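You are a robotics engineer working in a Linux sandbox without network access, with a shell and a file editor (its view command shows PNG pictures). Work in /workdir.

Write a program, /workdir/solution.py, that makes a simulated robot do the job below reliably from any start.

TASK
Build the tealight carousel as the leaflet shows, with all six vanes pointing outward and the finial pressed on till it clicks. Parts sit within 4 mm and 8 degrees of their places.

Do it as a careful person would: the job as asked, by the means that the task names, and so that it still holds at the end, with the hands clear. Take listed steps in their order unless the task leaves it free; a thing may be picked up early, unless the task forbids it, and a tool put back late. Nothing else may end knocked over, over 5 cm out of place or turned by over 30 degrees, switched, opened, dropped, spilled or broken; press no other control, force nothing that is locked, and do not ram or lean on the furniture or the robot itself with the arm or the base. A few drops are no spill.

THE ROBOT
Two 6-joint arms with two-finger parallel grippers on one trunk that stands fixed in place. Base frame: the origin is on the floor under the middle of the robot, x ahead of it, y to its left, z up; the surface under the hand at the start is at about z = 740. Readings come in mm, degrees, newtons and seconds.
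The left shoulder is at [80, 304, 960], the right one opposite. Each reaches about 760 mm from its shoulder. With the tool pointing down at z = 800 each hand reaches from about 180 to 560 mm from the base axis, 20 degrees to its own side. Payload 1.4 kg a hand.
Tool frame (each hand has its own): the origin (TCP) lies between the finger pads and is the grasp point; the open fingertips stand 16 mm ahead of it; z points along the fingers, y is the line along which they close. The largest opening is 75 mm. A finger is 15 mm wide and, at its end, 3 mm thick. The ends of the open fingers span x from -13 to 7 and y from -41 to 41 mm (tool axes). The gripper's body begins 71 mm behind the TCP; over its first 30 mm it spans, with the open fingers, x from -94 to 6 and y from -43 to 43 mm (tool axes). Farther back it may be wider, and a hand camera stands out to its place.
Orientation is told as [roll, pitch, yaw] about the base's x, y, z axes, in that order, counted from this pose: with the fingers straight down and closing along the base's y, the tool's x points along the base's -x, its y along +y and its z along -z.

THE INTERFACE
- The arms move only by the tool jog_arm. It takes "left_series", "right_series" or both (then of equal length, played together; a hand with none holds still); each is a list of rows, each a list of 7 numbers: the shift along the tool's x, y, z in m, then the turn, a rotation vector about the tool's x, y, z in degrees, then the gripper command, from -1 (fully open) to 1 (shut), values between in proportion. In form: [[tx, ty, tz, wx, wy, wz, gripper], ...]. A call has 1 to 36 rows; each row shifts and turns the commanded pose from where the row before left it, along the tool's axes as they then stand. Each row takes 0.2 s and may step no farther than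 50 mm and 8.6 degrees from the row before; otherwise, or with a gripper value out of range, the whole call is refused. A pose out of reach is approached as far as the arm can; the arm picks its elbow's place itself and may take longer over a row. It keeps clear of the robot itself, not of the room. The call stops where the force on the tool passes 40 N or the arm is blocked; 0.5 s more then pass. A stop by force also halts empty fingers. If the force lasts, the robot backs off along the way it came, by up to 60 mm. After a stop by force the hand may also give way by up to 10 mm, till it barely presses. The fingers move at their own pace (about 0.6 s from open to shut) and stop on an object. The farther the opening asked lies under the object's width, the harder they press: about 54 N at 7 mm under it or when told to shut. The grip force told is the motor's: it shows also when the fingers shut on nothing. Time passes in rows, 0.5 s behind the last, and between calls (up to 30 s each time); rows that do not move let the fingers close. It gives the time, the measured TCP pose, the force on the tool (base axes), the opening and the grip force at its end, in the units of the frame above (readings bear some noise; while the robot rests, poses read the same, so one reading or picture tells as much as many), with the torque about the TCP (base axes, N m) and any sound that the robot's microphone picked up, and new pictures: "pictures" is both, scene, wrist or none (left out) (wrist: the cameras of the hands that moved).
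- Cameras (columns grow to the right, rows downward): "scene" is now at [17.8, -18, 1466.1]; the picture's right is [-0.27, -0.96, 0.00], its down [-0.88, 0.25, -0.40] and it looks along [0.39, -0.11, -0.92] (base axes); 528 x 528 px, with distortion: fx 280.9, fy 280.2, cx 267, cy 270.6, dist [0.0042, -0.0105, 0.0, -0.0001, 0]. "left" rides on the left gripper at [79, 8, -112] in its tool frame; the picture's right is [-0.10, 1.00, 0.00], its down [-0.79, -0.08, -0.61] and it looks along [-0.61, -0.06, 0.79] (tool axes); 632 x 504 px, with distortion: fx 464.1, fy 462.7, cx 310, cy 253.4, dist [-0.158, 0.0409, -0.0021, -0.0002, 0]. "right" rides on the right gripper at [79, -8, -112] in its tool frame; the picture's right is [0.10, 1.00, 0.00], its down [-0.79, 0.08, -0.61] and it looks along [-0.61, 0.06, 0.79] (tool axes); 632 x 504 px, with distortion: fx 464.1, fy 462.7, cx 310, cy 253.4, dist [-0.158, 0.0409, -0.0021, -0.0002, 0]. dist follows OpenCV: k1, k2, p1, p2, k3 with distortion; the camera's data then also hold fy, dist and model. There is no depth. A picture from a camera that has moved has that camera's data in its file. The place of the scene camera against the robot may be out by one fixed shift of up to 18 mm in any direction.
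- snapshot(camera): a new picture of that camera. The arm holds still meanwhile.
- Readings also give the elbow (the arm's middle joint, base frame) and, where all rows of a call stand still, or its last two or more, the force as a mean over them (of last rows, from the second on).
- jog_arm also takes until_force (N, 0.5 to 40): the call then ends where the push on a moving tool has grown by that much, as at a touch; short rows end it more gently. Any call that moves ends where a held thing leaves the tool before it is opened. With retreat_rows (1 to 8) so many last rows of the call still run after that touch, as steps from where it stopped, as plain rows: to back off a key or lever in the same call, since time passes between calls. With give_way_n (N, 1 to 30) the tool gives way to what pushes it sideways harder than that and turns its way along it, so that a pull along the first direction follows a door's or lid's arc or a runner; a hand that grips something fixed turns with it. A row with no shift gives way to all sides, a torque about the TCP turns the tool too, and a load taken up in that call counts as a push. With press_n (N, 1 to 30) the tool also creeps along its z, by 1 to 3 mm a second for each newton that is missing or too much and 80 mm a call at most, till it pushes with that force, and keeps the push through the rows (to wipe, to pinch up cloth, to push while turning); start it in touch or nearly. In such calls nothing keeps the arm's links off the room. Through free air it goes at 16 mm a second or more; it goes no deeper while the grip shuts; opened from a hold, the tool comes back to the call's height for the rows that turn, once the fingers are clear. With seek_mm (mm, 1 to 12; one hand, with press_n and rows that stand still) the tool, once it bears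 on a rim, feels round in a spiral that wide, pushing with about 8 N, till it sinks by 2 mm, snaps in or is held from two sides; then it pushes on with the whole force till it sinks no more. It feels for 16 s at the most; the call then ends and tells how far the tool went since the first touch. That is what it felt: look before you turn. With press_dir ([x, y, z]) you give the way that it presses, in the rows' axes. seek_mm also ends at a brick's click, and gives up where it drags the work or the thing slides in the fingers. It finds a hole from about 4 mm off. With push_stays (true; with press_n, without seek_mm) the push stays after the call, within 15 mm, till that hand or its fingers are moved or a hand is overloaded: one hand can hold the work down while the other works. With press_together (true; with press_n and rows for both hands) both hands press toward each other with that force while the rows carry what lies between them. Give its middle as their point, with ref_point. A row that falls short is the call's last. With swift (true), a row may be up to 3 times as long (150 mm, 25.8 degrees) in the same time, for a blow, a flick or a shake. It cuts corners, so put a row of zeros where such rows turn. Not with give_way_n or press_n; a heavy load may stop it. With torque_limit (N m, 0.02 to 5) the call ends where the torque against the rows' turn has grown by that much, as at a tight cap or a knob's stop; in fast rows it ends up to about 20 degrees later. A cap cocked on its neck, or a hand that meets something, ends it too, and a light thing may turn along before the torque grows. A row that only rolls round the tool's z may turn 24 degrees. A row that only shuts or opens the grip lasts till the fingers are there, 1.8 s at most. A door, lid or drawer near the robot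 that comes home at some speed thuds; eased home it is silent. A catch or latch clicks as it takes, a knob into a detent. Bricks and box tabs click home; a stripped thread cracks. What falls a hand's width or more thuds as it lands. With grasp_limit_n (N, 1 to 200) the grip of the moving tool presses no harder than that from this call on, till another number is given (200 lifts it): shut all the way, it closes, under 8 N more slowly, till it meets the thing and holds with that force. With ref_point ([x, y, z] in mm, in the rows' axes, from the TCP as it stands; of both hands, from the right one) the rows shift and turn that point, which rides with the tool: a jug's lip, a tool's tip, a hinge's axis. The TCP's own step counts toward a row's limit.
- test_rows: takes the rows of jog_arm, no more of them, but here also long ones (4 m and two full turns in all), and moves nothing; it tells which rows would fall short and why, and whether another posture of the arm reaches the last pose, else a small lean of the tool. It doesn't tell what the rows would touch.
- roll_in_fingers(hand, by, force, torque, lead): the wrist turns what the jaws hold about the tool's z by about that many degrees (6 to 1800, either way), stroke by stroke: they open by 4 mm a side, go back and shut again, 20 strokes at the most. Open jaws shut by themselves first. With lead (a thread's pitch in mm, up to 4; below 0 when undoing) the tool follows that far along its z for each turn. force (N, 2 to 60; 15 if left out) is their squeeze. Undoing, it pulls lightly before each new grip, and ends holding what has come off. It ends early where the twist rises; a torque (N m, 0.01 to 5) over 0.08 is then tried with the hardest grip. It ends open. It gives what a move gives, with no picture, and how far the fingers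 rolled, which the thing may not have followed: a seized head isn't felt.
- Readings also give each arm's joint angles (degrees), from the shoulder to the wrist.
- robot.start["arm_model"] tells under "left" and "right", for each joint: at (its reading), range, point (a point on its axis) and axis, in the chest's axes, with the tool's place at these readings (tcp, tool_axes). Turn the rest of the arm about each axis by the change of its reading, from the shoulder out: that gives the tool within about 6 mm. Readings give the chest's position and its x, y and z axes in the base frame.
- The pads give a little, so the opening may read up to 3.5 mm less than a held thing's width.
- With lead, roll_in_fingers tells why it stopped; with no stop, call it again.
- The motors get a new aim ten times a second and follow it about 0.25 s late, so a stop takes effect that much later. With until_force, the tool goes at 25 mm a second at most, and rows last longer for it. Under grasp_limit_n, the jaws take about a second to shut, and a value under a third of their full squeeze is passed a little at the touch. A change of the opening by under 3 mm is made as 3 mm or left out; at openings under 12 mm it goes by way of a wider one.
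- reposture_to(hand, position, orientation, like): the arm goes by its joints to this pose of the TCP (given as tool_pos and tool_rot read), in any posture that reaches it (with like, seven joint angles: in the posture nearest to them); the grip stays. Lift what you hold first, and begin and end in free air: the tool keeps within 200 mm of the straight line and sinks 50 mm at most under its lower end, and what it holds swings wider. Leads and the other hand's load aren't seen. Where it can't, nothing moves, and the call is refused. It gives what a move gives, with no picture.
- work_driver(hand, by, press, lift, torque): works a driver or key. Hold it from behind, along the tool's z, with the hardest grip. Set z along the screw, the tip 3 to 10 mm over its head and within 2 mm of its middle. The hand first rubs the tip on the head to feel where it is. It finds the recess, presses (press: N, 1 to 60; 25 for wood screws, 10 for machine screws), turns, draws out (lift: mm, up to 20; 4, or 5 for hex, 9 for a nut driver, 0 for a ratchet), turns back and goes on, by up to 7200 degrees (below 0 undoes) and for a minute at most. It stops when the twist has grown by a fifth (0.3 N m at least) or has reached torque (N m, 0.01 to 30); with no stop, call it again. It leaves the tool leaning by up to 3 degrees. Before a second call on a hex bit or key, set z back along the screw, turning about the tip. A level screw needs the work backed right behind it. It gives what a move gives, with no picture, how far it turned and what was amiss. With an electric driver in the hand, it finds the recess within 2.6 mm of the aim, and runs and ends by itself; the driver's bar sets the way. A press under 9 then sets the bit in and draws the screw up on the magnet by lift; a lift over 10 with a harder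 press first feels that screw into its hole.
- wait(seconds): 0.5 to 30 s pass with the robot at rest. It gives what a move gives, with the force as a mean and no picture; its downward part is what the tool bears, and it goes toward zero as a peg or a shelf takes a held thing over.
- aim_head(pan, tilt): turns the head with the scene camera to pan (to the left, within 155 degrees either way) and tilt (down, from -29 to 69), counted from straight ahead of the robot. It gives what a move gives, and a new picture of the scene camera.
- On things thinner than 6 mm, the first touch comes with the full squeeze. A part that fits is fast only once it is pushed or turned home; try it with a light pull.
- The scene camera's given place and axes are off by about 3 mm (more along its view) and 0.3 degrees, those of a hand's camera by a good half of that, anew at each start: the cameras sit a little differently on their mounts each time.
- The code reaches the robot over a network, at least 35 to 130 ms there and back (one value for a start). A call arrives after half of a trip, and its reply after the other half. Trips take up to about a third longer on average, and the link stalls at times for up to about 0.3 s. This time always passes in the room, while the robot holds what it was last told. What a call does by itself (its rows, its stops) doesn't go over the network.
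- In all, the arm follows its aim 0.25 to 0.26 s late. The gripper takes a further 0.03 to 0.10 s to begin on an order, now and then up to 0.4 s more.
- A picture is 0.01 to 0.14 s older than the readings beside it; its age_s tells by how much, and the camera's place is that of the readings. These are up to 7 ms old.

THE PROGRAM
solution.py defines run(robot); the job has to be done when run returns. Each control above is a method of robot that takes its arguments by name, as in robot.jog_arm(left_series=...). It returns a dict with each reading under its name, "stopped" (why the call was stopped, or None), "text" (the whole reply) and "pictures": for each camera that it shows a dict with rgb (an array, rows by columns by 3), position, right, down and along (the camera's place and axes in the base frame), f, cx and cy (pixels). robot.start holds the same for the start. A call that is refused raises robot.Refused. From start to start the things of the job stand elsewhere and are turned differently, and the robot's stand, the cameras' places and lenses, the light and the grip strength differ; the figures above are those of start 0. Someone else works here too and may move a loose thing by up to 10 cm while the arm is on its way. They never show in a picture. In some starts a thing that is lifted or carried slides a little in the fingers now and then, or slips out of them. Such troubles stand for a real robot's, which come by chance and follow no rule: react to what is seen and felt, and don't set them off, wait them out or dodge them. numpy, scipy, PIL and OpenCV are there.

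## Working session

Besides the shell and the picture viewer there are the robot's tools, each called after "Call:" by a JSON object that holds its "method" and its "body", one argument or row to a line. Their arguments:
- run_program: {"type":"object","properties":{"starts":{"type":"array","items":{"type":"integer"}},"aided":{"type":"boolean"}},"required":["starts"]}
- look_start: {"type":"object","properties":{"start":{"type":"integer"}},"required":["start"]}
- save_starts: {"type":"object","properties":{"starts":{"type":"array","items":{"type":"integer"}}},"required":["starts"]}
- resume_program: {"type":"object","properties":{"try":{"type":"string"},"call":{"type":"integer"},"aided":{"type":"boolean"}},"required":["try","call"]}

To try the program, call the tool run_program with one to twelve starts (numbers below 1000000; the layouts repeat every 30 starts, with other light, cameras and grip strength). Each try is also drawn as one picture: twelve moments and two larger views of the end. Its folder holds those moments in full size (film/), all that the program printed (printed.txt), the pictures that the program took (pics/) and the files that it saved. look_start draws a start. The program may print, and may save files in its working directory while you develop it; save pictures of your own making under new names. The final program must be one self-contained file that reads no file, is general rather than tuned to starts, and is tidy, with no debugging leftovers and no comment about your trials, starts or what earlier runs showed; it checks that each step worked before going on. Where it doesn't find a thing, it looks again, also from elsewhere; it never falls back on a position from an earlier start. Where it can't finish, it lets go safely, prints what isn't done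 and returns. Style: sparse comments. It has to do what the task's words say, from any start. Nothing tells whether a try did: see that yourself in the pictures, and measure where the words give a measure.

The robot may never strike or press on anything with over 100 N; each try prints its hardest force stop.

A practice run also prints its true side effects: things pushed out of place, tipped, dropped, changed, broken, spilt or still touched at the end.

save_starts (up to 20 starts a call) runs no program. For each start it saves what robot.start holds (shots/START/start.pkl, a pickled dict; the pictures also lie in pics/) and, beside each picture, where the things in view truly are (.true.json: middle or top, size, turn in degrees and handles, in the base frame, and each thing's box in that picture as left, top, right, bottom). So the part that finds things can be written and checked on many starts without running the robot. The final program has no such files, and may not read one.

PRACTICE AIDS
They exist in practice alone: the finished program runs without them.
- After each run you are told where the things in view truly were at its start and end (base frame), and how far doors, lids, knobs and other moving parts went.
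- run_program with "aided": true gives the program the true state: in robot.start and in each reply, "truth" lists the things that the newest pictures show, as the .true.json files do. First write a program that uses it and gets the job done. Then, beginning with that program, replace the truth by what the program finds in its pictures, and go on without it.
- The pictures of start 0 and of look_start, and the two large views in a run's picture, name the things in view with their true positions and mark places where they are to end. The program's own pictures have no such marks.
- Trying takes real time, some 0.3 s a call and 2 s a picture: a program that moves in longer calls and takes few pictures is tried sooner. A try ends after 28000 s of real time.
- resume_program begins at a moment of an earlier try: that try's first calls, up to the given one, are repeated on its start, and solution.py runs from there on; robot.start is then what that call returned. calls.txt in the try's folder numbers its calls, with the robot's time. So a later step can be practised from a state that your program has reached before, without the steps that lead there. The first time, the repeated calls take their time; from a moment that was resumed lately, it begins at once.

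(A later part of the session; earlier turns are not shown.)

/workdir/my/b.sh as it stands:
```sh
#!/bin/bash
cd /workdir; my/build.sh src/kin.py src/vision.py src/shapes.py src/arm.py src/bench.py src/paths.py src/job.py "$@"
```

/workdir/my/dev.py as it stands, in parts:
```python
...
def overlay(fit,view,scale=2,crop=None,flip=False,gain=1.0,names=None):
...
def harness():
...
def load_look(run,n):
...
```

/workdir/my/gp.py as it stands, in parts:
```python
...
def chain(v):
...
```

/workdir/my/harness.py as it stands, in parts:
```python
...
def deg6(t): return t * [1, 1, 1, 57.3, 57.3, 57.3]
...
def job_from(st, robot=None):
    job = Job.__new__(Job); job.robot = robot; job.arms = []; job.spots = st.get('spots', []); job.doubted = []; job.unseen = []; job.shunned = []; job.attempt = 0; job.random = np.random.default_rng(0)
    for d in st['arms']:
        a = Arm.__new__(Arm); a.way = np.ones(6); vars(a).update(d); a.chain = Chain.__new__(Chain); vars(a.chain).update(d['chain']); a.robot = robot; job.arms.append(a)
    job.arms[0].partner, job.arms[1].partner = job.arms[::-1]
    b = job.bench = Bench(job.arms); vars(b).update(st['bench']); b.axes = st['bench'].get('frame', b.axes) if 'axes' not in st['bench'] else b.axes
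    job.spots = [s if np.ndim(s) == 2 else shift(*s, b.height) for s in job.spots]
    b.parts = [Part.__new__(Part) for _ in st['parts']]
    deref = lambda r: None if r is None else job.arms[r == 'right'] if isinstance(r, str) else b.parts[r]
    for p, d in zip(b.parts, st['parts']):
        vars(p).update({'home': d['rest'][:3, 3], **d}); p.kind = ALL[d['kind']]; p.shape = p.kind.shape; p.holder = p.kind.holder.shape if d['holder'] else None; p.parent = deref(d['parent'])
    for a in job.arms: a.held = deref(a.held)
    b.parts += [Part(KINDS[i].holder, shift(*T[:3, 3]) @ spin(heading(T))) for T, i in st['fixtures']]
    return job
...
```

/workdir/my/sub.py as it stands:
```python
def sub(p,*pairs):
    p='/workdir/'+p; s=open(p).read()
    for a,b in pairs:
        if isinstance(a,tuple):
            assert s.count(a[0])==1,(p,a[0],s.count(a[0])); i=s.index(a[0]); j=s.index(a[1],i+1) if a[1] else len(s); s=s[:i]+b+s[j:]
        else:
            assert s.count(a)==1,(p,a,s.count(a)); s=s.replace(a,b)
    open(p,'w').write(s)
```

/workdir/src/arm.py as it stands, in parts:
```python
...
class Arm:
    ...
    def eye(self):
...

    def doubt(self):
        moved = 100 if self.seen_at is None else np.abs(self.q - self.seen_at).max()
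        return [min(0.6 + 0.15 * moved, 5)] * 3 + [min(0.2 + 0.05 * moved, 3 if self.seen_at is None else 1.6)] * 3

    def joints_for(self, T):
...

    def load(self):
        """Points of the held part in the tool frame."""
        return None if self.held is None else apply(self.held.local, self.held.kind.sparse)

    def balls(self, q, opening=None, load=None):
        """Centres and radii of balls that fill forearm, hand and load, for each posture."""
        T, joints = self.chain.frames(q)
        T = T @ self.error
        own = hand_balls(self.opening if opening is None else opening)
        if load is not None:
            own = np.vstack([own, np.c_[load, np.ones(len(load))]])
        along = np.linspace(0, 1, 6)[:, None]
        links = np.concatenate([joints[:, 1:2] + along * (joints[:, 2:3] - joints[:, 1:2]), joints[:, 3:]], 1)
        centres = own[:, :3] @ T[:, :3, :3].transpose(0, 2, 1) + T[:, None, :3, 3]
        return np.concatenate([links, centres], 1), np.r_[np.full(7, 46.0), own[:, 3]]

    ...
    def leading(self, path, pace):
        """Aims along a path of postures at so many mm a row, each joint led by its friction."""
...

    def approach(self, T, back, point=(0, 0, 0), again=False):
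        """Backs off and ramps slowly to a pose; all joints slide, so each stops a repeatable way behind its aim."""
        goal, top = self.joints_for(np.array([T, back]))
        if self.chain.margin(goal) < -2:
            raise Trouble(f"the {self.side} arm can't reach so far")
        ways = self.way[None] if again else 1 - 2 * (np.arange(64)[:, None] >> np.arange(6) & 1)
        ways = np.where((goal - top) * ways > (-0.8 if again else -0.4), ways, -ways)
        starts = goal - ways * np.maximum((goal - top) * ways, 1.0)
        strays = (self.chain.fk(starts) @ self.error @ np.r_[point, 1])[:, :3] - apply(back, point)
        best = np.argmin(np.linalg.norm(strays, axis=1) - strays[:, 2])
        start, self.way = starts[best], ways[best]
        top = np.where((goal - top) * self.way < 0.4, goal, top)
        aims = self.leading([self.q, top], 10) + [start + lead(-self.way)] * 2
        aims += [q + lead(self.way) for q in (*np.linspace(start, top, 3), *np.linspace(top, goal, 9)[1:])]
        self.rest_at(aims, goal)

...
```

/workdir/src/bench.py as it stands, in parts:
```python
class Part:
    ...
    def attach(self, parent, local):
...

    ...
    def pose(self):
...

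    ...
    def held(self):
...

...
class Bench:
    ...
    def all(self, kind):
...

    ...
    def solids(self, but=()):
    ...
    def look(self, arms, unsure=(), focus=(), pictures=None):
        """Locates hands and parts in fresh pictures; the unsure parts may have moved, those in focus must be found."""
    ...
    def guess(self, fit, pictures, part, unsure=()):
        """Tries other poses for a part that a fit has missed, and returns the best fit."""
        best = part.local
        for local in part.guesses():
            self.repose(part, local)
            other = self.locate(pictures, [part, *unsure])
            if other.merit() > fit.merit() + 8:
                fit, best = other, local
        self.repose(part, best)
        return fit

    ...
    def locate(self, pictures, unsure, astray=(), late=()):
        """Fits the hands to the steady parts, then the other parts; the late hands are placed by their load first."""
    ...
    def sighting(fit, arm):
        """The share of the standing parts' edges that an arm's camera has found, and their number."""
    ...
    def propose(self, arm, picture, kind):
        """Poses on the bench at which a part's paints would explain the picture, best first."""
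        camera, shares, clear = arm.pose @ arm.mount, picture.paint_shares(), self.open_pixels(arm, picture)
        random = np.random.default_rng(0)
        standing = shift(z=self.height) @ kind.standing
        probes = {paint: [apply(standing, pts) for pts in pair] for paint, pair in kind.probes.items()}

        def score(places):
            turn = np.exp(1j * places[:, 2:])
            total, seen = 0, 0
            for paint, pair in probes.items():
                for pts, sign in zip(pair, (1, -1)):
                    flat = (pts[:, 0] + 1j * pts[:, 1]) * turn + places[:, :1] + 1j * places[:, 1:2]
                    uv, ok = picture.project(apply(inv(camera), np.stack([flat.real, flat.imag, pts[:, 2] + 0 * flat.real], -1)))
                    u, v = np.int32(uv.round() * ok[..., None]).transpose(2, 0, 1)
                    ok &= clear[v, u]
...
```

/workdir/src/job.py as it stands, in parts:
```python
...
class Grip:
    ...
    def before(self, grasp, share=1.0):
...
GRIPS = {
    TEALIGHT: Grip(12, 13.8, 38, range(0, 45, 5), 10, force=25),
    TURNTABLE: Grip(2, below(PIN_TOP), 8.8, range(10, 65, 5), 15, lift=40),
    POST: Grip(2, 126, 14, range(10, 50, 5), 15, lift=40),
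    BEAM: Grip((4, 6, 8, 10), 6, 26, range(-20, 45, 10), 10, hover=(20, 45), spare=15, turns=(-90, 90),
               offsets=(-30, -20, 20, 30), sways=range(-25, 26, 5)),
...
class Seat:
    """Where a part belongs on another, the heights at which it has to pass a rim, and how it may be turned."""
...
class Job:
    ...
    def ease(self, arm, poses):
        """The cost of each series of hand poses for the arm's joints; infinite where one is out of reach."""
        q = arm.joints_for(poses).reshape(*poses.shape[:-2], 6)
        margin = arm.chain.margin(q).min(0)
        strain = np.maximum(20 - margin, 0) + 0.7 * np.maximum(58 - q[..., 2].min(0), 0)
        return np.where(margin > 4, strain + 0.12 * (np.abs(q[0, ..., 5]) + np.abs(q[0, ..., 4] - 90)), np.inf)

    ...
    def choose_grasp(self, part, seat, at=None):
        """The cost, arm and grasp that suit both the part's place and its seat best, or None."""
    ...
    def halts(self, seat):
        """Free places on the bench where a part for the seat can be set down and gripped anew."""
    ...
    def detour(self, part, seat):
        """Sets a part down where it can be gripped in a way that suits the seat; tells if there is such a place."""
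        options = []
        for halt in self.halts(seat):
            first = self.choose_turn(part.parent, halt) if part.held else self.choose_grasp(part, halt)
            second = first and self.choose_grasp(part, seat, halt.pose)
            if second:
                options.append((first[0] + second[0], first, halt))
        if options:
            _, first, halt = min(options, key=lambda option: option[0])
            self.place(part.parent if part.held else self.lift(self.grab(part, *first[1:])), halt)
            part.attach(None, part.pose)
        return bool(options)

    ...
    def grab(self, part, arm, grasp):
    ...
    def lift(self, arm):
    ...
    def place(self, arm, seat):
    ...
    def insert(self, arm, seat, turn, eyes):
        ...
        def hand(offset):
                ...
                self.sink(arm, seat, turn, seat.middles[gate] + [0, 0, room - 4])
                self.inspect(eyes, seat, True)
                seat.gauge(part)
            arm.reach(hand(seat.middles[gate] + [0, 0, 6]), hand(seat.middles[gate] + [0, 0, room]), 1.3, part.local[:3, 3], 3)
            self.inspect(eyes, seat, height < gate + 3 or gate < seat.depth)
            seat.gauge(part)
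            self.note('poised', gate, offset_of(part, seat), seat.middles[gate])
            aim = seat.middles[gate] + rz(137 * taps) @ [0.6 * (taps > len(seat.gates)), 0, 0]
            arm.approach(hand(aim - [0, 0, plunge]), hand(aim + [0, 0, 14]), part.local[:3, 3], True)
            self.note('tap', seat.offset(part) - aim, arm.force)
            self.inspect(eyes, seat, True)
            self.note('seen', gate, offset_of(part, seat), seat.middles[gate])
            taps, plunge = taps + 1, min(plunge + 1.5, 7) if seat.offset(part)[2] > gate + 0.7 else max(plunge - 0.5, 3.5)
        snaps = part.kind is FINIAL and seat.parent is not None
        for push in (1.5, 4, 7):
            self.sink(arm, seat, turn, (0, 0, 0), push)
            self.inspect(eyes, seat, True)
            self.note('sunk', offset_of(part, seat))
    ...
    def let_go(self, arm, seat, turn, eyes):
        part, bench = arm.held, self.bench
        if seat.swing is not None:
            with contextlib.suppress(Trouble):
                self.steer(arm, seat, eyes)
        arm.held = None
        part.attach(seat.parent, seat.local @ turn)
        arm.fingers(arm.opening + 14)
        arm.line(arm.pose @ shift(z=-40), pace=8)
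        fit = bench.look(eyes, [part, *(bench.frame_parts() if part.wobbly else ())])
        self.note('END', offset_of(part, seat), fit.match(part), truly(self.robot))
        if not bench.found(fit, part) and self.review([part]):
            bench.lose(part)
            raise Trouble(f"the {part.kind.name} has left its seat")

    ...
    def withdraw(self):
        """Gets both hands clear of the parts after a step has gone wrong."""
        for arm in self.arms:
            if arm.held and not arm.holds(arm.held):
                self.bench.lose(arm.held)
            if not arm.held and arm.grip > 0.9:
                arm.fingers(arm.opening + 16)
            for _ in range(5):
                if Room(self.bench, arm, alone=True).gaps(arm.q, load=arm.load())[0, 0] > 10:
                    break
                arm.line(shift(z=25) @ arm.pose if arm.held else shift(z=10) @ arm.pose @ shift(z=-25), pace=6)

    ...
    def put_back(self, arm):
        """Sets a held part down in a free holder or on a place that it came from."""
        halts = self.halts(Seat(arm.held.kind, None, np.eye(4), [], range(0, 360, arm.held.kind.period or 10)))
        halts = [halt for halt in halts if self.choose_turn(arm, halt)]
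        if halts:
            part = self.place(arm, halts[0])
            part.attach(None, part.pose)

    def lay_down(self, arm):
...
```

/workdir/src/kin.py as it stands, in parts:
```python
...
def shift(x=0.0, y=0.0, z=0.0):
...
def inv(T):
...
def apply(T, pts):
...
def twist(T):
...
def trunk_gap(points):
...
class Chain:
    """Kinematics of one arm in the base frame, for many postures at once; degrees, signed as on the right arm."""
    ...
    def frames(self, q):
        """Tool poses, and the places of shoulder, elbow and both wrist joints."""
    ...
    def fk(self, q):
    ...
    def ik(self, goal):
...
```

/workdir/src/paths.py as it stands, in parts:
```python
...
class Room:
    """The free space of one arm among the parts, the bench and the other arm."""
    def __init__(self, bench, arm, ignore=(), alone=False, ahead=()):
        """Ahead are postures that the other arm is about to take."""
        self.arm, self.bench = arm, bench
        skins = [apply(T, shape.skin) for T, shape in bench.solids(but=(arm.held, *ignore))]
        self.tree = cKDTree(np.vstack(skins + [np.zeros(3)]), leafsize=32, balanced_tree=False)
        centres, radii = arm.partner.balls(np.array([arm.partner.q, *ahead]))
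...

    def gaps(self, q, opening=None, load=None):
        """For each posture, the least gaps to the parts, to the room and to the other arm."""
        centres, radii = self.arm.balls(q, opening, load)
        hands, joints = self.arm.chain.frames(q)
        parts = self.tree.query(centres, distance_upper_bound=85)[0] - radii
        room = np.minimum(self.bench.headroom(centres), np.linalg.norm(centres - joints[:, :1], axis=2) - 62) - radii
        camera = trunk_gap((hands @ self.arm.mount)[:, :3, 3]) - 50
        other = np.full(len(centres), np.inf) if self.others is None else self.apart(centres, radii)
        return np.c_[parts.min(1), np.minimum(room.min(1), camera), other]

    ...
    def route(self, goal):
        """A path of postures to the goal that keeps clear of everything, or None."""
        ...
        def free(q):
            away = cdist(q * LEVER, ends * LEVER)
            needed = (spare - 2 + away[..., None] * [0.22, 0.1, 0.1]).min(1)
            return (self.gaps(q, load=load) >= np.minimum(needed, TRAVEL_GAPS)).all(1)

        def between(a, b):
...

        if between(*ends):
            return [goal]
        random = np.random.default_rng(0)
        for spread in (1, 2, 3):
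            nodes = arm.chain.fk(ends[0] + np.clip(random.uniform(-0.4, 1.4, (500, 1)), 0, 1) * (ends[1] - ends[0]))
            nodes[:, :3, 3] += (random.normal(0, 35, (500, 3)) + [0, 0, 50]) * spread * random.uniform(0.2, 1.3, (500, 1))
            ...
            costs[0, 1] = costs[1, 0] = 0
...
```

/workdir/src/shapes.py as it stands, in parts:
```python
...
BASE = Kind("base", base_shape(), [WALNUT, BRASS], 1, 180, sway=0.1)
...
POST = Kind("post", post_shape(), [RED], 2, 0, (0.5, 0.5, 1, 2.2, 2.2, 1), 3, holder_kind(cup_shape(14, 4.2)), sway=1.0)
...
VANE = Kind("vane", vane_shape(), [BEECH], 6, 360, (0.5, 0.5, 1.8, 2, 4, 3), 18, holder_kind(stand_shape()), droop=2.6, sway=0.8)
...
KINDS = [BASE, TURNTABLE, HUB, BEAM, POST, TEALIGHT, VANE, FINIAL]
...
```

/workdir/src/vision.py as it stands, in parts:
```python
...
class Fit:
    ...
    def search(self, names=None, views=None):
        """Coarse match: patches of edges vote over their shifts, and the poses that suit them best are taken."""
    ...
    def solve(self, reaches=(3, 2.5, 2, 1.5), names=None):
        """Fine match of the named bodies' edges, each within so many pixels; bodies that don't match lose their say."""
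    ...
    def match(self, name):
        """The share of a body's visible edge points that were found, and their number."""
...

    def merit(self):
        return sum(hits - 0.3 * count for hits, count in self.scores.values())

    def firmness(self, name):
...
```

```bash
cd /workdir && sed -n '/STEP finial/,$p' runs/029_start14/out.txt | cut -c1-170 | grep -v "reach" | head -70; for s in 3 5 6 10 12 22 64; do grep -c press runs/029_start$s/out.txt; done | xargs
```

```text
STEP finial 585 real 1856 cpu 302
 GRASP finial right 45.0 38.15 [585 t=1401]
  look 589 r 178/182 d=4.8mm,0.4° 0.3s
  look 591 r 115/117 d=1.6mm,0.2° 0.2s
  look 594 r 84/92 d=0.4mm,0.2° 0.2s
    opening 19.2 [-0.84  0.97 -0.95] 
  look 597 r 0/0 d=0.0mm,0.0° held 0.76/54 [ 0.5  0.1  0.4  0.1 -0.1 -0.1] 0.2s
  look 601 r 848/1032 d=5.0mm,0.8° l 1642/1859 d=6.7mm,2.5° held 0.76/75 [-0.   0.1 -0.1  0.5  0.3 -0.5] 7.3s
    hover off [ 1.96 -1.12 40.87] tilt [-0.28  0.73] yaw -120.4 2 
  look 605 r 1245/1509 d=0.5mm,0.2° l 1645/1866 d=0.1mm,0.0° held 0.75/68 [ 0.  -0.1  0.  -0.4 -0.3  0.4] 1.4s
    poised 10.9 off [ 0.45 -0.3  16.23] tilt [ 0.82 -0.25] yaw -120.1 [ 0.   0.  10.9] 
    tap [ 0.68 -3.26 -0.15] [2.4 1.2 1.8] 
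  look 608 r 1282/1576 d=0.6mm,0.1° l 1675/1887 d=0.1mm,0.0° held 0.73/66 [-0.   0.  -0.   0.   0.1 -0. ] 7.5s
    seen 10.9 off [ 0.5   0.51 10.61] tilt [-0.23  1.86] yaw -120.0 [ 0.   0.  10.9] 
  look 613 r 1191/1437 d=0.3mm,0.1° l 1643/1868 d=0.1mm,0.1° held 0.76/72 [-0.3  0.   0.9  0.4 -4.6 -0.9] 24.7s
    poised 10.9 off [ 0.65 -0.88 17.6 ] tilt [ 0.24 -5.9 ] yaw -120.3 [ 0.   0.  10.9] 
    tap [ 1.12 -2.55  0.56] [2.4 0.5 1.7] 
  look 616 r 1265/1501 d=0.7mm,0.1° l 1580/1850 d=0.1mm,0.1° held 0.72/71 [ 0.   0.   0.   0.   0.1 -0.1] 7.0s
    seen 10.9 off [-0.53  0.51 10.86] tilt [-0.7   1.57] yaw -119.8 [ 0.   0.  10.9] 
  look 619 r 1189/1441 d=0.3mm,0.0° l 1606/1820 d=0.1mm,0.1° held 0.73/73 [0. 0. 0. 0. 0. 0.] 25.4s
    poised 10.9 off [ 1.64 -2.53 16.92] tilt [ 0.17 -1.15] yaw -119.9 [ 0.   0.  10.9] 
    tap [ 1.12 -2.3   0.01] [ 1.2 -0.5  1.9] 
  look 622 r 1259/1482 d=0.5mm,0.2° l 1622/1834 d=0.2mm,0.1° held 0.72/68 [-0.1 -0.  -0.1  0.1  0.  -0.1] 25.5s
    seen 10.9 off [ 0.68 -0.62 10.91] tilt [-0.14  1.58] yaw -119.9 [ 0.   0.  10.9] 
  look 625 r 1176/1421 d=0.4mm,0.1° l 1576/1848 d=0.2mm,0.1° held 0.72/71 [-0.  0. -0.  0.  0. -0.] 6.8s
    poised 10.9 off [ 1.08 -1.59 17.61] tilt [ 0.36 -0.36] yaw -120.2 [ 0.   0.  10.9] 
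    tap [-0.06 -3.73  0.03] [1.9 0.4 1.7] 
  look 628 r 1232/1459 d=0.5mm,0.1° l 1662/1843 d=0.1mm,0.0° held 0.72/69 [ 0.   0.   0.   0.  -0.1  0. ] 2.6s
    seen 10.9 off [ 0.06  0.35 10.81] tilt [-0.54  1.43] yaw -120.2 [ 0.   0.  10.9] 
  look 631 r 1189/1414 d=0.3mm,0.0° l 1620/1831 d=0.2mm,0.1° held 0.73/67 [-0.8  0.1 -0.6  0.5 14.3  0. ] 26.2s
    poised 10.9 off [ 1.51 -8.19 17.5 ] tilt [-3.   12.82] yaw -119.3 [ 0.   0.  10.9] 
    tap [ 0.65  0.02 -2.26] [0.6 1.5 1. ] 
  look 634 r 1363/1656 d=0.9mm,0.3° l 1602/1813 d=0.2mm,0.1° held 0.64/66 [-0.  0. -0.  0. -0. -0.] 8.0s
    seen 10.9 off [-0.48 -0.7   9.23] tilt [0.2  0.51] yaw -120.1 [ 0.   0.  10.9] 
    sink [ 1.09 -4.61  3.36] [2.2 0.7 1.8] 
    sink [ 0.89 -4.5   3.26] [3.1 1.1 2.3] 
  look 638 r 1386/1636 d=0.5mm,0.1° l 1624/1818 d=0.1mm,0.0° held 0.73/66 [-0.  -0.   0.   0.   0.1 -0. ] 7.0s
    sunk off [-0.16  0.26  3.22] tilt [-0.29  2.71] yaw -120.1 
      press 8 [2.6 1.1 9.6] [ 0.12  0.07  0.17  0.16 -0.09  0.01]
      press 12 [ 1.3  0.2 11. ] [ 0.14  0.21  0.19  0.3  -0.17  0.04]
      press 16 [ 1.8  1.3 14.4] [ 0.04  0.19  0.44  0.47 -0.28  0.03]
      press 20 [-0.9  0.  18.1] [ 0.02  0.31  0.44  0.65 -0.33  0.1 ]
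      press 24 [ 0.9 -1.  20.7] [ 0.14  0.47  0.98  0.65 -0.32  0.11]
  text 644 heard: snap
      press 28 [-0.9  0.4 22.4] [ 0.07  0.92  1.04  0.83 -0.46  0.06]
  look 647 r 1396/1636 d=0.6mm,0.1° l 1609/1813 d=0.4mm,0.1° held 0.76/68 [ 0.   0.   0.  -0.2 -0.1  0.1] 2.6s
 STEER [-5.51 -1.27 -0.  ] 0.89 off [-0.24  1.24  1.24] tilt [-0.18  3.04] yaw -119.2 beam [ 476. -198.] -89.0 hub [ 479. -197.] -29.0 turn [ 476. -197.] -94.0 
  look 650 r 1374/1646 d=0.5mm,0.1° l 1559/1786 d=0.1mm,0.0° held 0.76/67 [ 0.  -0.   0.   0.  -0.1 -0. ] 2.7s
 STEER [-1.77 -1.    0.  ] -0.01 off [-0.25  1.35  1.2 ] tilt [-0.73  4.3 ] yaw -119.2 beam [ 473. -198.] -89.0 hub [ 474. -197.] -28.0 turn [ 473. -197.] -93.0 
  look 653 r 1375/1633 d=0.4mm,0.1° l 1546/1778 d=0.2mm,0.0° held 0.82/65 [ 0.  0.  0. -0.  0.  0.] 2.5s
 STEER [ 0.39 -0.15  0.  ] 0.03 off [-0.27  1.38  1.22] tilt [-0.8  4.5] yaw -119.2 beam [ 473. -198.] -89.0 hub [ 472. -198.] -28.0 turn [ 472. -197.] -93.0 
  look 657 r 1287/1547 d=0.5mm,0.1° l 1593/1825 d=0.1mm,0.0° 7.6s
 END off [-0.08  0.04  0.54] tilt [0.43 0.44] yaw -120.0 (np.float64(0.6935483870967742), np.int64(124)) beam [ 473. -198.] -89.0 hub [ 472. -198.] -28.0 turn [ 472. -198
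STEP last look 657 real 2498 cpu 472
  look 661 l 636/2431 d=0.0mm,0.0° base0:0.23/254 hub1:0.26/199 post2:0.00/126 post3:0.07/136 tealight4:0.03/68 tealight6:0.15/34 tealight7:0.00/40 vane8:0.03/64 finial9:
  look 664 r 1883/2128 d=3.8mm,2.2° 2.9s
 VERIFY [ 0.26  1.04 -0.  ] -0.4 [] [] beam [ 473. -198.] -89.0 hub [ 472. -198.] -28.0 turn [ 472. -198.] -94.0 
6 4 4 3 4 4 4
```

```bash
cd /workdir && cat > my/lost.py <<'E'
import re,sys,glob
for f in sorted(glob.glob(f'/workdir/runs/{sys.argv[1]}*/out.txt')):
    out=[]; kind=''
    for l in open(f):
        if 'GRASP' in l: kind=l.split()[1][:4]
        if l.startswith('  look'):
            for s,h,c in re.findall(r' ([lr]) (\d+)/(\d+)',l):
                if int(c)>100 and int(h)<0.6*int(c): out.append(f'{l.split()[1]}{s}:{kind}:{h}/{c}')
    print(f.split('/')[-2],*out)
E
python3 my/lost.py 029; grep -h -E "held .*\[" runs/029*/out.txt | python3 -c "
import sys,re,numpy as np
for l in sys.stdin:
    v=np.array(re.search(r'held \S+ \[(.*?)\]',l)[1].split(),float)
    if np.abs(v[:3]).max()>2.5 or np.abs(v[3:]).max()>4: print(l[:150].rstrip())
"
```

```text
029_start10
029_start11
029_start12
029_start14 661l:fini:636/2431
029_start22
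029_start3
029_start5 302r:beam:398/894 305r:beam:614/1265 308r:beam:556/970
029_start6 86r:teal:182/358
029_start64
029_start8
  look 37 r 1097/1220 d=0.9mm,0.4° held 0.77/142 [-1.6 -0.5 -3.9 -1.1  0.6 -0.3] 0.8s
  look 44 r 330/344 d=1.0mm,0.2° l 1046/1212 d=0.3mm,0.1° held 0.78/212 [-1.1  0.4  2.6  1.5 -1.6  0. ] 1.5s
  look 691 r 885/1135 d=3.7mm,1.2° l 1720/1989 d=1.4mm,0.4° held 0.79/66 [-0.3  0.  -0.9  0.1  5.4 -0.2] 25.6s
  look 60 r 856/888 d=9.8mm,1.2° l 1141/1298 d=3.1mm,0.3° held 0.62/208 [-1.7  0.3  3.1  1.  -1.2 -1.3] 11.4s
  look 59 r 921/962 d=4.9mm,0.8° l 1166/1298 d=8.7mm,3.2° held 0.69/198 [-2.1  0.2  3.  -0.7 -1.3 -0.7] 11.9s
  look 613 r 1191/1437 d=0.3mm,0.1° l 1643/1868 d=0.1mm,0.1° held 0.76/72 [-0.3  0.   0.9  0.4 -4.6 -0.9] 24.7s
  look 631 r 1189/1414 d=0.3mm,0.0° l 1620/1831 d=0.2mm,0.1° held 0.73/67 [-0.8  0.1 -0.6  0.5 14.3  0. ] 26.2s
  look 29 r 383/405 d=0.5mm,0.7° l 991/1135 d=11.1mm,0.5° held 0.67/210 [-1.8  0.5  2.7  0.8 -0.8  0.1] 11.6s
  look 61 r 800/835 d=2.8mm,0.6° l 1257/1369 d=4.9mm,0.5° held 0.63/175 [ 1.   0.  -1.5  1.   4.4 -0.1] vane11:0.57/35 11.9s
  look 120 r 901/969 d=0.3mm,0.2° held 0.76/136 [ 1.5  0.2 -2.6  0.2  1.2 -0.3] 2.5s
  look 91 r 680/746 d=1.6mm,0.3° l 1043/1178 d=4.4mm,0.5° held 0.67/196 [-1.5  0.2  2.7  0.4 -0.7  0.7] 10.2s
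```

```bash
cd /workdir && cat > /tmp/e.py <<'E'
exec(open('/workdir/my/sub.py').read())
sub('src/vision.py',
("""    def merit(self):
        return sum(hits - 0.3 * count for hits, count in self.scores.values())
""","""    def merit(self, name=None):
        return sum(hits - 0.3 * count for (_, n), (hits, count) in self.scores.items() if name in (None, n))
"""))
sub('src/bench.py',
("""            if other.merit() > fit.merit() + 8:
                fit, best = other, local
""","""            gain, noise = other.merit() - fit.merit(), 8 + 0.03 * abs(fit.merit())
            if gain > noise or (gain > -noise and other.merit(part) > fit.merit(part) + 6 + 0.05 * fit.match(part)[1]):
                fit, best = other, local
"""))
sub('src/paths.py',
("""        skins = [apply(T, shape.skin) for T, shape in bench.solids(but=(arm.held, *ignore))]
""","""        solids = bench.solids(but=(arm.held, *ignore)) + [(part.pose, part.holder) for part in ignore if part.holder]
        skins = [apply(T, shape.skin) for T, shape in solids]
"""),
("""        hands, joints = self.arm.chain.frames(q)
        parts =""","""        joints = self.arm.chain.frames(q)[1]
        parts ="""),
("""        camera = trunk_gap((hands @ self.arm.mount)[:, :3, 3]) - 50
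""",""),
("np.minimum(room.min(1), camera)","np.minimum(room.min(1), self.arm.camera_gap(q))"),
("""            needed = (spare - 2 + away[..., None] * [0.22, 0.1, 0.1]).min(1)
""","""            needed = (spare - 2 + away[..., None] * [0.22, 0.1, 0.1] / spread).min(1)
"""),
("""        if between(*ends):
            return [goal]
        random = np.random.default_rng(0)
        for spread in (1, 2, 3):
""","""        random = np.random.default_rng(0)
        for spread in (1, 2, 3):
            if between(*ends):
                return [goal]
"""))
sub('src/arm.py',
("""    def load(self):""","""    def camera_gap(self, q):
        \"\"\"How much nearer to its trunk the robot would let the camera come, for each posture.\"\"\"
        return trunk_gap((self.chain.frames(q)[0] @ self.mount)[:, :3, 3]) - 50

    def load(self):"""),
("""    def approach(self, T, back, point=(0, 0, 0), again=False):
        \"\"\"Backs off and ramps slowly to a pose; all joints slide, so each stops a repeatable way behind its aim.\"\"\"
""","""    def approach(self, T, back, point=(0, 0, 0), again=False, beyond=0.0):
        \"\"\"Backs off and ramps slowly to a pose or a share beyond; all joints slide, so each trails by a repeatable way.\"\"\"
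"""),
("""        aims = self.leading([self.q, top], 10)""","""        goal = goal + beyond * (goal - top)
        aims = self.leading([self.q, top], 10)"""))
sub('src/job.py',
("hover=(20, 45), spare=15","hover=(50, 15), spare=15"),
("""        q = arm.joints_for(poses).reshape(*poses.shape[:-2], 6)
        margin = arm.chain.margin(q).min(0)
""","""        q = arm.joints_for(poses)
        margin = np.minimum(arm.chain.margin(q), arm.camera_gap(q) + 2).reshape(poses.shape[:-2]).min(0)
        q = q.reshape(*poses.shape[:-2], 6)
"""),
("""            arm.approach(hand(aim - [0, 0, plunge]), hand(aim + [0, 0, 14]), part.local[:3, 3], True)
""","""            arm.approach(hand(aim), hand(aim + [0, 0, 14]), part.local[:3, 3], True, plunge / 14)
"""),
("""            self.place(part.parent if part.held else self.lift(self.grab(part, *first[1:])), halt)
            part.attach(None, part.pose)
""","""            self.place(part.parent if part.held else self.lift(self.grab(part, *first[1:])), halt)
"""),
("""            part = self.place(arm, halts[0])
            part.attach(None, part.pose)
""","""            self.place(arm, halts[0])
"""),
("""        part.attach(seat.parent, seat.local @ turn)
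        arm.fingers""","""        part.attach(seat.parent, seat.local @ turn)
        if part.seated and seat.parent.kind not in KINDS:
            part.attach(None, part.pose)
        arm.fingers"""),
("""                if Room(self.bench, arm, alone=True).gaps(arm.q, load=arm.load())[0, 0] > 10:""",
"""                if Room(self.bench, arm, alone=True).gaps(arm.q, load=arm.load())[0, 0] > 20:"""))
E
python3 /tmp/e.py; cat > my/t5.py <<'E'
exec(open('/workdir/my/dev.py').read()); harness()
job=job_from(pickle.load(open(W+'runs/029_start8/state_556.pkl','rb'))); b=job.bench; arm=job.arms[1]
for part in [p for p in b.all(VANE) if p.loose]:
    G=GRIPS[VANE]; g=part.pose@G.poses[3]; q=arm.joints_for(np.array([g,G.before(g)])); print(Room(b,arm).route(q[1]))
job=job_from(pickle.load(open(W+'runs/028_start4/state_178.pkl','rb'))); b=job.bench; part=b.all(POST)[1]
c=job.choose_grasp(part,Seat(POST,b.all(BASE)[0],shift(0,-80,8),[14])); print(Room(b,c[1]).route(c[1].joints_for(GRIPS[POST].before(part.pose@c[2]))))
ims=[]
for run,n in [('029_start14',613),('029_start14',631),('029_start14',661),('028_start50',164),('027_start13',177)]:
    job,k=load_look(run,n); b=job.bench; arm=k['arms'][0]; T=arm.pose; t0=time.time(); L=arm.held and arm.held.local; d=arm.doubt()
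    fit=b.look(**k); print(run,n,np.round(b.sighting(fit,arm),2),d,deg6(twist(inv(T)@fit.poses[arm])),arm.held and (np.round(fit.match(arm.held),2),deg6(twist(arm.held.local@inv(L)))),f'{time.time()-t0:.1f}s')
    if n==661: cv2.imwrite(W+'my/a.png',overlay(fit,fit.views[0],1.5,flip=True))
E
python3 my/t5.py
```

```text
[[-20.89  -2.38 126.11  36.67  79.73  -8.14]
 [-20.83   1.79 132.56  31.53  83.07 -17.18]]
[[-24.29  -9.18 140.82  25.54  78.36 -19.31]
 [-45.59  20.72 108.93  40.15  78.38 -41.03]]
None
029_start14 613 [   0.82 1434.  ] [np.float64(1.308056698904381), np.float64(1.308056698904381), np.float64(1.308056698904381), np.float64(0.4360188996347937), np.float64(0.4360188996347937), np.float64(0.4360188996347937)] [ 0.04  0.29 -0.12  0.01  0.11 -0.01] (array([ 0.71, 69.  ]), array([0., 0., 0., 0., 0., 0.])) 24.4s
029_start14 631 [   0.83 1418.  ] [np.float64(1.1885354071757233), np.float64(1.1885354071757233), np.float64(1.1885354071757233), np.float64(0.3961784690585745), np.float64(0.3961784690585745), np.float64(0.3961784690585745)] [ 0.01  0.39  0.02  0.03  0.03 -0.01] (array([ 0.72, 72.  ]), array([0., 0., 0., 0., 0., 0.])) 24.3s
029_start14 661 [   0.25 2429.  ] [5, 5, 5, 1.6, 1.6, 1.6] [-17.63   1.29   9.41   1.21  -0.47   6.3 ] None 66.9s
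028_start50 164 [0. 0.] [np.float64(1.970449472739317), np.float64(1.970449472739317), np.float64(1.970449472739317), np.float64(0.6568164909131056), np.float64(0.6568164909131056), np.float64(0.6568164909131056)] [ 0.  0.  0.  0. -0. -0.] (array([  0.83, 126.  ]), array([10.67,  0.49, 12.68,  3.72,  0.64,  4.05])) 1.7s
027_start13 177 [0. 0.] [5, 5, 5, 1.6, 1.6, 1.6] [ 2.09  4.49  1.83  0.29 -1.21 -0.28] (array([  0.81, 582.  ]), array([17.43, -0.04, 12.61,  0.05, -0.13,  0.16])) 9.7s
```

View /workdir/my/a.png

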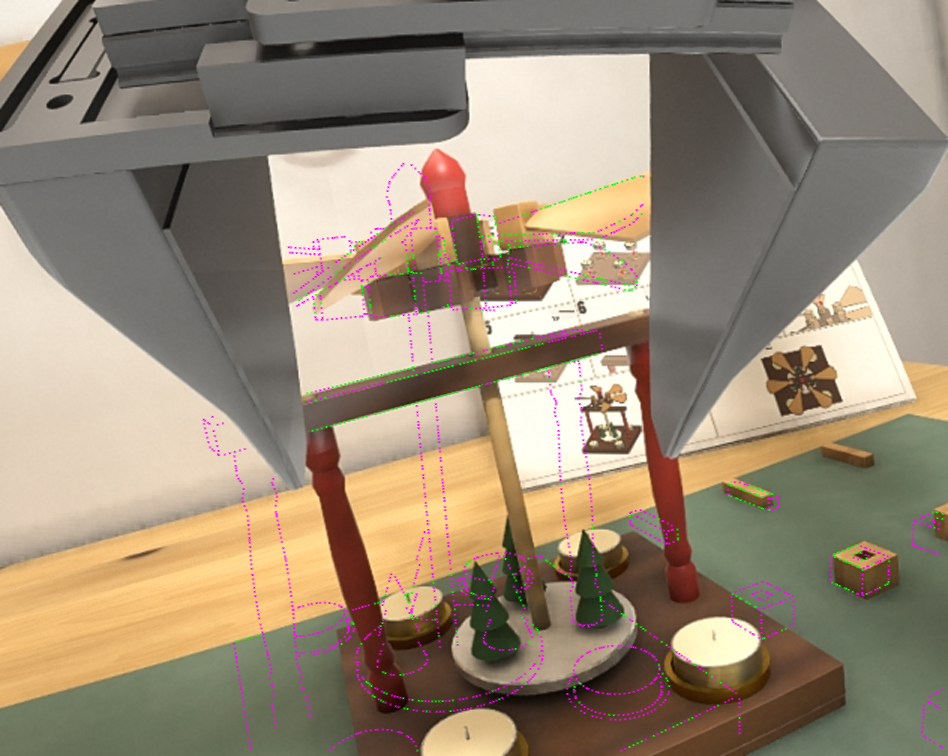

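```bash
cd /workdir && cat > my/t5.py <<'E'
exec(open('/workdir/my/dev.py').read()); harness()
job,k=load_look('029_start14',661); b=job.bench; arm=k['arms'][0]; print(deg6(twist(arm.error)),arm.q,arm.seen_at)
E0=arm.error
for e in (np.eye(4),E0):
  for uns in ([],k['unsure']):
    arm.error=e; t0=time.time(); fit=b.locate(k['pictures'],uns,[arm]); print(b.sighting(fit,arm),deg6(twist(inv(arm.read)@fit.poses[arm])),time.time()-t0)
E
python3 my/t5.py; cat my/jerr.py | head -30
cat > my/errs.py <<'E'
exec(open('/workdir/my/dev.py').read()); harness()
run=sys.argv[1]; last={}
for n in sorted(int(f.split('_')[-1][:-4]) for f in glob.glob(W+f'runs/{run}/state_*.pkl')):
    st=pickle.load(open(W+f'runs/{run}/state_{n}.pkl','rb'))
    for d in st['arms']:
        if d['seen_at'] is not None and (d['side'] not in last or np.abs(d['seen_at']-last[d['side']]).max()>8) and d['side']==sys.argv[2]:
            last[d['side']]=d['seen_at']; c=Chain.__new__(Chain); vars(c).update(d['chain']); T=c.fk(d['seen_at'])
            print(n,d['seen_at'].round(),deg6(twist(d['error'])).round(1),'dq',(c.ik(T@d['error'])-d['seen_at']).round(1))
E
python3 my/errs.py 029_start14 left
```

```text
[16.18  2.74 -0.01  3.    3.25 -1.59] [-74.42  45.96  53.62  58.65  47.81 -55.67] [-34.47  26.85  57.03  64.36 116.27  37.22]
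(np.float64(0.4235565819861432), np.int64(2165)) [ 7.45 17.91 14.87 -3.88  1.89  4.01] 1.8179223537445068
(np.float64(0.8382882882882883), np.int64(2220)) [ 1.61 18.02 13.95 -3.78  2.66  4.44] 2.954681396484375
(np.float64(0.28063943161634103), np.int64(2252)) [ 9.21 10.12  1.04 -3.95  4.29  0.6 ] 2.056485176086426
(np.float64(0.25401399752984766), np.int64(2429)) [-0.85  4.   10.45  4.38  2.6   4.66] 3.1432790756225586
exec(open('/workdir/my/dev.py').read()); harness()
import glob
run=sys.argv[1]; a,b=int(sys.argv[2]),int(sys.argv[3]); side=int(sys.argv[4]) if len(sys.argv)>4 else 1
for n in range(a,b+1):
    f=W+f'runs/{run}/look_{n}.pkl'
    if os.path.exists(f):
        d=pickle.load(open(f,'rb'))['arms'][side]
        print(n,'q',d['q'].round(1),'err',(d['q']-(d['aim']-lead(0))).round(2),'z',d['read'][2,3].round(1))
42 [-42.  53.  70.  12. 110.  19.] [18.6 10.8  1.2  1.7  4.7 -1. ] dq [ 1.6  3.8 -6.6  8.5  1.1  2.1]
72 [-48.  34. 101.  -4.  83.  -4.] [15.4 15.2  8.  -0.1  5.3  1.6] dq [ 1.9  2.7 -3.6  6.1  1.6  2.4]
103 [-50.  35.  98.   1. 112.  19.] [19.7 11.6 -0.   1.7  4.5 -1.2] dq [ 2.   2.8 -4.   7.1  1.4  2.5]
134 [-52.  14. 135. -27.  95.   5.] [20.6 14.3  4.4  0.8  5.2  0.5] dq [ 2.7  2.6 -2.5  5.4  2.4  2.6]
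166 [-38.  48.  70.  33. 121.  43.] [16.2  3.2 -2.3  3.2  3.  -2. ] dq [ 1.5  4.  -6.8  8.7  0.8  2.2]
198 [-65.  44.  85.  17.  72. -19.] [12.8 20.9  8.2 -1.4  5.   2.6] dq [ 2.1  2.  -2.4  5.3  1.3  2.9]
229 [-23.  34. 102.  12. 143.  48.] [10.9  2.6 -3.   2.2  1.4 -3.4] dq [ 1.2  3.  -4.7  7.5  1.   2. ]
284 [-40.  19.  81.  46. 105.  27.] [16.8  4.3  2.   2.6  4.2 -0.7] dq [ 1.6  2.9 -3.3  5.8  1.1  2.1]
323 [-35.  28.  56.  64. 115.  38.] [15.3  2.2  0.5  3.1  3.3 -1.4] dq [ 1.4  4.2 -5.9  7.4  1.1  2.1]
363 [-49.  16.  79.  47.  88.   3.] [16.5 12.   4.3  0.7  5.2  0.9] dq [ 2.   2.3 -2.2  5.1  1.5  2.4]
402 [-48.  25.  56.  66.  90.   0.] [14.8 14.1  3.2  0.6  5.3  0.6] dq [ 2.1  2.9 -3.6  6.   1.5  2.6]
446 [-42.  27.  53.  68.  99.  14.] [16.  10.8  2.3  1.8  4.7 -0.2] dq [ 2.   3.5 -4.5  6.4  1.4  2.5]
488 [-49.  26.  55.  67.  89.   1.] [14.6 12.3  3.3  0.6  5.2  0.7] dq [ 1.9  3.  -3.9  6.1  1.3  2.3]
585 [-43.  27.  54.  68.  99.  14.] [16.   9.   2.9  1.8  4.8 -0.1] dq [ 1.8  3.4 -4.3  6.3  1.3  2.3]
657 [-34.  27.  57.  64. 116.  37.] [16.2  2.7 -0.   3.   3.2 -1.6] dq [ 1.6  3.7 -5.   6.9  1.1  2.2]
```

```bash
cd /workdir && cat > my/errs.py <<'E'
exec(open('/workdir/my/dev.py').read()); harness()
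data={}
for run in sorted(glob.glob(W+'runs/029_*')):
    for n in sorted(int(f.split('_')[-1][:-4]) for f in glob.glob(run+'/look_*.pkl')):
        st=pickle.load(open(run+f'/look_{n}.pkl','rb'))
        for d in st['arms']:
            L=data.setdefault((run[-6:],d['side']),[d['chain'],[]])[1]
            if d['seen_at'] is not None and n>12 and (not L or np.abs(d['seen_at']-L[-1][0]).max()>0): L.append((d['seen_at'],d['error']))
pickle.dump(data,open(W+'my/errs.pkl','wb'))
E
python3 my/errs.py; cat > my/errs2.py <<'E'
exec(open('/workdir/my/dev.py').read()); harness()
data=pickle.load(open(W+'my/errs.pkl','rb'))
def jac(c,q):
    T=c.fk(q+np.r_[np.zeros((1,6)),0.1*np.eye(6)]); return np.array([deg6(twist(inv(T[0])@t))*10 for t in T[1:]]).T
R={}
for key,(ch,L) in data.items():
    c=Chain.__new__(Chain); vars(c).update(ch)
    Wt=1/np.array([3,3,3,.7,.7,.7]); H=np.diag(1/np.array([2,2,2,3,3,3.])**2); g=np.zeros(6); H0=H.copy(); anchor=None
    for (q0,E0),(q1,E1) in zip(L,L[1:]):
        J=jac(c,q0)*Wt[:,None]; e=deg6(twist(E0))*Wt
        if anchor is None or np.abs(q0-anchor).max()>10: H=H+J.T@J; g=g+J.T@e; anchor=q0
        if np.abs(q1-q0).max()<15: continue
        dq=np.linalg.solve(H,g); dq1=np.linalg.solve(H0+J.T@J,J.T@e); dqe=c.ik(c.fk(q0)@E0)-q0
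        M=lambda q,d: inv(c.fk(q))@c.fk(q+d)
        P={'tool':E0,'exact':M(q1,dqe),'ridge1':M(q1,dq1),'ridge1+res':M(q1,dq1)@inv(M(q0,dq1))@E0,'all':M(q1,dq),'all+res':M(q1,dq)@inv(M(q0,dq))@E0}
        for k,p in P.items():
            d=deg6(twist(inv(p)@E1)); R.setdefault((key[1],k),[]).append((np.linalg.norm(d[:3]),np.linalg.norm(d[3:])))
    print(key,dq.round(1))
for k,v in R.items(): print(k,len(v),'mm',np.percentile(np.array(v)[:,0],[50,90,99,100]).round(1),'deg',np.percentile(np.array(v)[:,1],[50,90,99,100]).round(1))
E
python3 my/errs2.py
```

```text
('tart10', 'left') [ 1.3  1.1 -1.2  2.4  1.8  1.6]
('tart10', 'right') [-0.   2.  -2.9  3.9  0.5 -0.7]
('tart11', 'left') [ 1.7 -1.1  1.7 -1.2  4.7  2.3]
('tart11', 'right') [-0.2  2.6 -3.4  4.2  1.8  3.9]
('tart12', 'left') [ 0.6  0.6  0.1 -0.1 -0.1 -1.3]
('tart12', 'right') [ 0.6 -2.4  3.5 -4.6  0.4 -0.3]
('tart14', 'left') [ 1.8  2.4 -2.8  5.5  1.4  2.1]
('tart14', 'right') [-0.5  0.8 -1.2  2.1 -0.4  1.1]
('tart22', 'left') [0.9 0.3 0.4 0.4 1.1 2.7]
('tart22', 'right') [ 0.2 -1.2  1.9 -2.2 -0.4  0.8]
('start3', 'left') [-1.1 -1.5  2.4 -3.1 -2.6  1.6]
('start3', 'right') [ 1.  -1.4  2.5 -3.3  0.7  2.3]
('start5', 'left') [ 0.7 -0.9  2.  -1.9  1.7  2.3]
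('start5', 'right') [-0.2 -1.6  2.5 -3.  -1.2  0.1]
('start6', 'left') [ 0.9  2.4 -2.3  3.9 -0.7 -2.7]
('start6', 'right') [-1.4 -0.5  0.7 -0.1 -2.4 -0. ]
('tart64', 'left') [ 0.6 -0.3  1.1 -1.2  1.   0.2]
('tart64', 'right') [ 1.  -1.6  2.5 -3.8  1.5  0.2]
('start8', 'left') [0.5 0.4 0.2 0.3 0.6 5.7]
('start8', 'right') [ 1.6  1.6 -2.   2.3  3.7 -2.4]
('left', 'tool') 140 mm [ 4.2 10.9 19.9 21.8] deg [1.  3.7 7.2 7.8]
('left', 'exact') 140 mm [ 3.4  8.1 14.3 22.1] deg [0.5 1.1 1.8 1.9]
('left', 'ridge1') 140 mm [ 3.3  7.5 14.  18.5] deg [0.6 1.3 2.1 2.1]
('left', 'ridge1+res') 140 mm [ 2.7  6.7 13.1 16.9] deg [0.5 1.  1.8 2.2]
('left', 'all') 140 mm [ 3.3  6.4 14.  18.5] deg [0.4 1.  1.6 1.9]
('left', 'all+res') 140 mm [ 2.8  6.8 13.1 16.9] deg [0.5 1.  1.6 2. ]
('right', 'tool') 377 mm [ 5.6 11.3 15.7 20.7] deg [1.3 3.7 5.7 6.6]
('right', 'exact') 377 mm [ 6.6 13.1 19.4 28.9] deg [0.7 1.2 1.9 4.9]
('right', 'ridge1') 377 mm [ 5.6 11.3 17.7 25.1] deg [0.8 1.4 2.3 4.4]
('right', 'ridge1+res') 377 mm [ 5.2 11.4 18.7 26.8] deg [0.7 1.3 2.4 3.9]
('right', 'all') 377 mm [ 4.1  9.1 17.7 25.1] deg [0.5 1.  1.7 4.6]
('right', 'all+res') 377 mm [ 5.7 11.1 18.7 26.8] deg [0.6 1.1 2.4 4.3]
```

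```bash
cd /workdir && grep -n "error\|\.read\b" src/*.py my/harness.py my/sim_plan.py | cut -c1-170
```

```text
src/arm.py:28:        self.error, self.seen_at = np.eye(4), None
src/arm.py:34:        self.read = read_pose(reply, self.side)
src/arm.py:35:        self.q = self.chain.ik(self.read)
src/arm.py:41:        self.mount = inv(self.read) @ picture.read
src/arm.py:53:        return self.read @ self.error
src/arm.py:64:        return self.chain.ik(T @ inv(self.error))
src/arm.py:77:        T = T @ self.error
src/arm.py:156:        strays = (self.chain.fk(starts) @ self.error @ np.r_[point, 1])[:, :3] - apply(back, point)
src/bench.py:131:        self.sightings.append((arm.read, arm.pose))
src/bench.py:143:                other.error = inv(other.read) @ G @ other.pose
src/bench.py:196:        errors = {arm: arm.error for arm in pictures}
src/bench.py:199:                arm.error = inv(arm.read) @ fit.poses[arm]
src/bench.py:204:        for arm, error in errors.items():
src/bench.py:205:            arm.error = error
src/bench.py:253:                arm.error, arm.seen_at = inv(arm.read) @ fit.poses[arm], arm.q
src/vision.py:134:        self.read = pose(u @ vt, data["position"])
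src/vision.py:373:        error = back @ relative
src/vision.py:376:        own[:3, :3] = error[:3, :3]
src/vision.py:381:        return -twist(error) * weight, J * weight[:, None]
my/sim_plan.py:1:exec(open('/workdir/my/dev.py').read()); harness()
```

```bash
cd /workdir && cat > /tmp/e.py <<'E'
exec(open('/workdir/my/sub.py').read())
sub('src/arm.py',
("        self.error, self.seen_at = np.eye(4), None\n","        self.offsets, self.error, self.seen_at = np.zeros(6), np.eye(4), None\n"),
("""        return self.read @ self.error
""","""        return self.hand(self.q)

    def hand(self, q):
        \"\"\"Where the hand truly is at these joint readings.\"\"\"
        return self.chain.fk(q + self.offsets) @ self.error

    def settle(self, T):
        \"\"\"Takes the hand's true pose, and lays its offset from the readings on the joints as far as that is plausible.\"\"\"
        weights = np.repeat([0.33, 80], 3)
        moved = inv(self.read) @ self.chain.fk(self.q + np.eye(6))
        J = np.array([twist(step) * weights for step in moved]).T
        self.offsets = np.linalg.solve(J.T @ J + np.diag([0.25] * 3 + [0.11] * 3), J.T @ (twist(inv(self.read) @ T) * weights))
        self.error = inv(self.chain.fk(self.q + self.offsets)) @ T
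"""),
("3 if self.seen_at is None else 1.6)","3 if self.seen_at is None else 1.3)"),
("        return self.chain.ik(T @ inv(self.error))\n","        return self.chain.ik(T @ inv(self.error)) - self.offsets\n"),
("""        T, joints = self.chain.frames(q)
        T = T @ self.error""","""        T, joints = self.chain.frames(q + self.offsets)
        T = T @ self.error"""),
("(self.chain.fk(starts) @ self.error @ np.r_[point, 1])","(self.hand(starts) @ np.r_[point, 1])"))
sub('src/bench.py',
("other.error = inv(other.read) @ G @ other.pose","other.settle(G @ other.pose)"),
("errors = {arm: arm.error for arm in pictures}","errors = {arm: (arm.offsets, arm.error) for arm in pictures}"),
("arm.error = inv(arm.read) @ fit.poses[arm]\n","arm.settle(fit.poses[arm])\n"),
("            arm.error = error\n","            arm.offsets, arm.error = error\n"),
("""                arm.error, arm.seen_at = inv(arm.read) @ fit.poses[arm], arm.q
""","""                arm.settle(fit.poses[arm])
                arm.seen_at = arm.q
"""))
sub('my/harness.py',("a.way = np.ones(6);","a.way = np.ones(6); a.offsets = np.zeros(6);"))
E
python3 /tmp/e.py; grep -n "chain.ik\|chain.fk" src/job.py src/paths.py | cut -c1-160
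```

```text
src/job.py:108:        return arm.chain.ik(pointing(swing, lean, (place[0], place[1], self.bench.height + 290)))
src/paths.py:54:            nodes = arm.chain.fk(ends[0] + np.clip(random.uniform(-0.4, 1.4, (500, 1)), 0, 1) * (ends[1] - ends[0]))
src/paths.py:57:            ways_out = [shift(z=up) @ T @ shift(z=-back) for T in arm.chain.fk(ends) for up in (0, 50, 110) for back in (20, 60)]
src/paths.py:58:            nodes = arm.chain.ik(np.concatenate([ways_out, nodes]))
```

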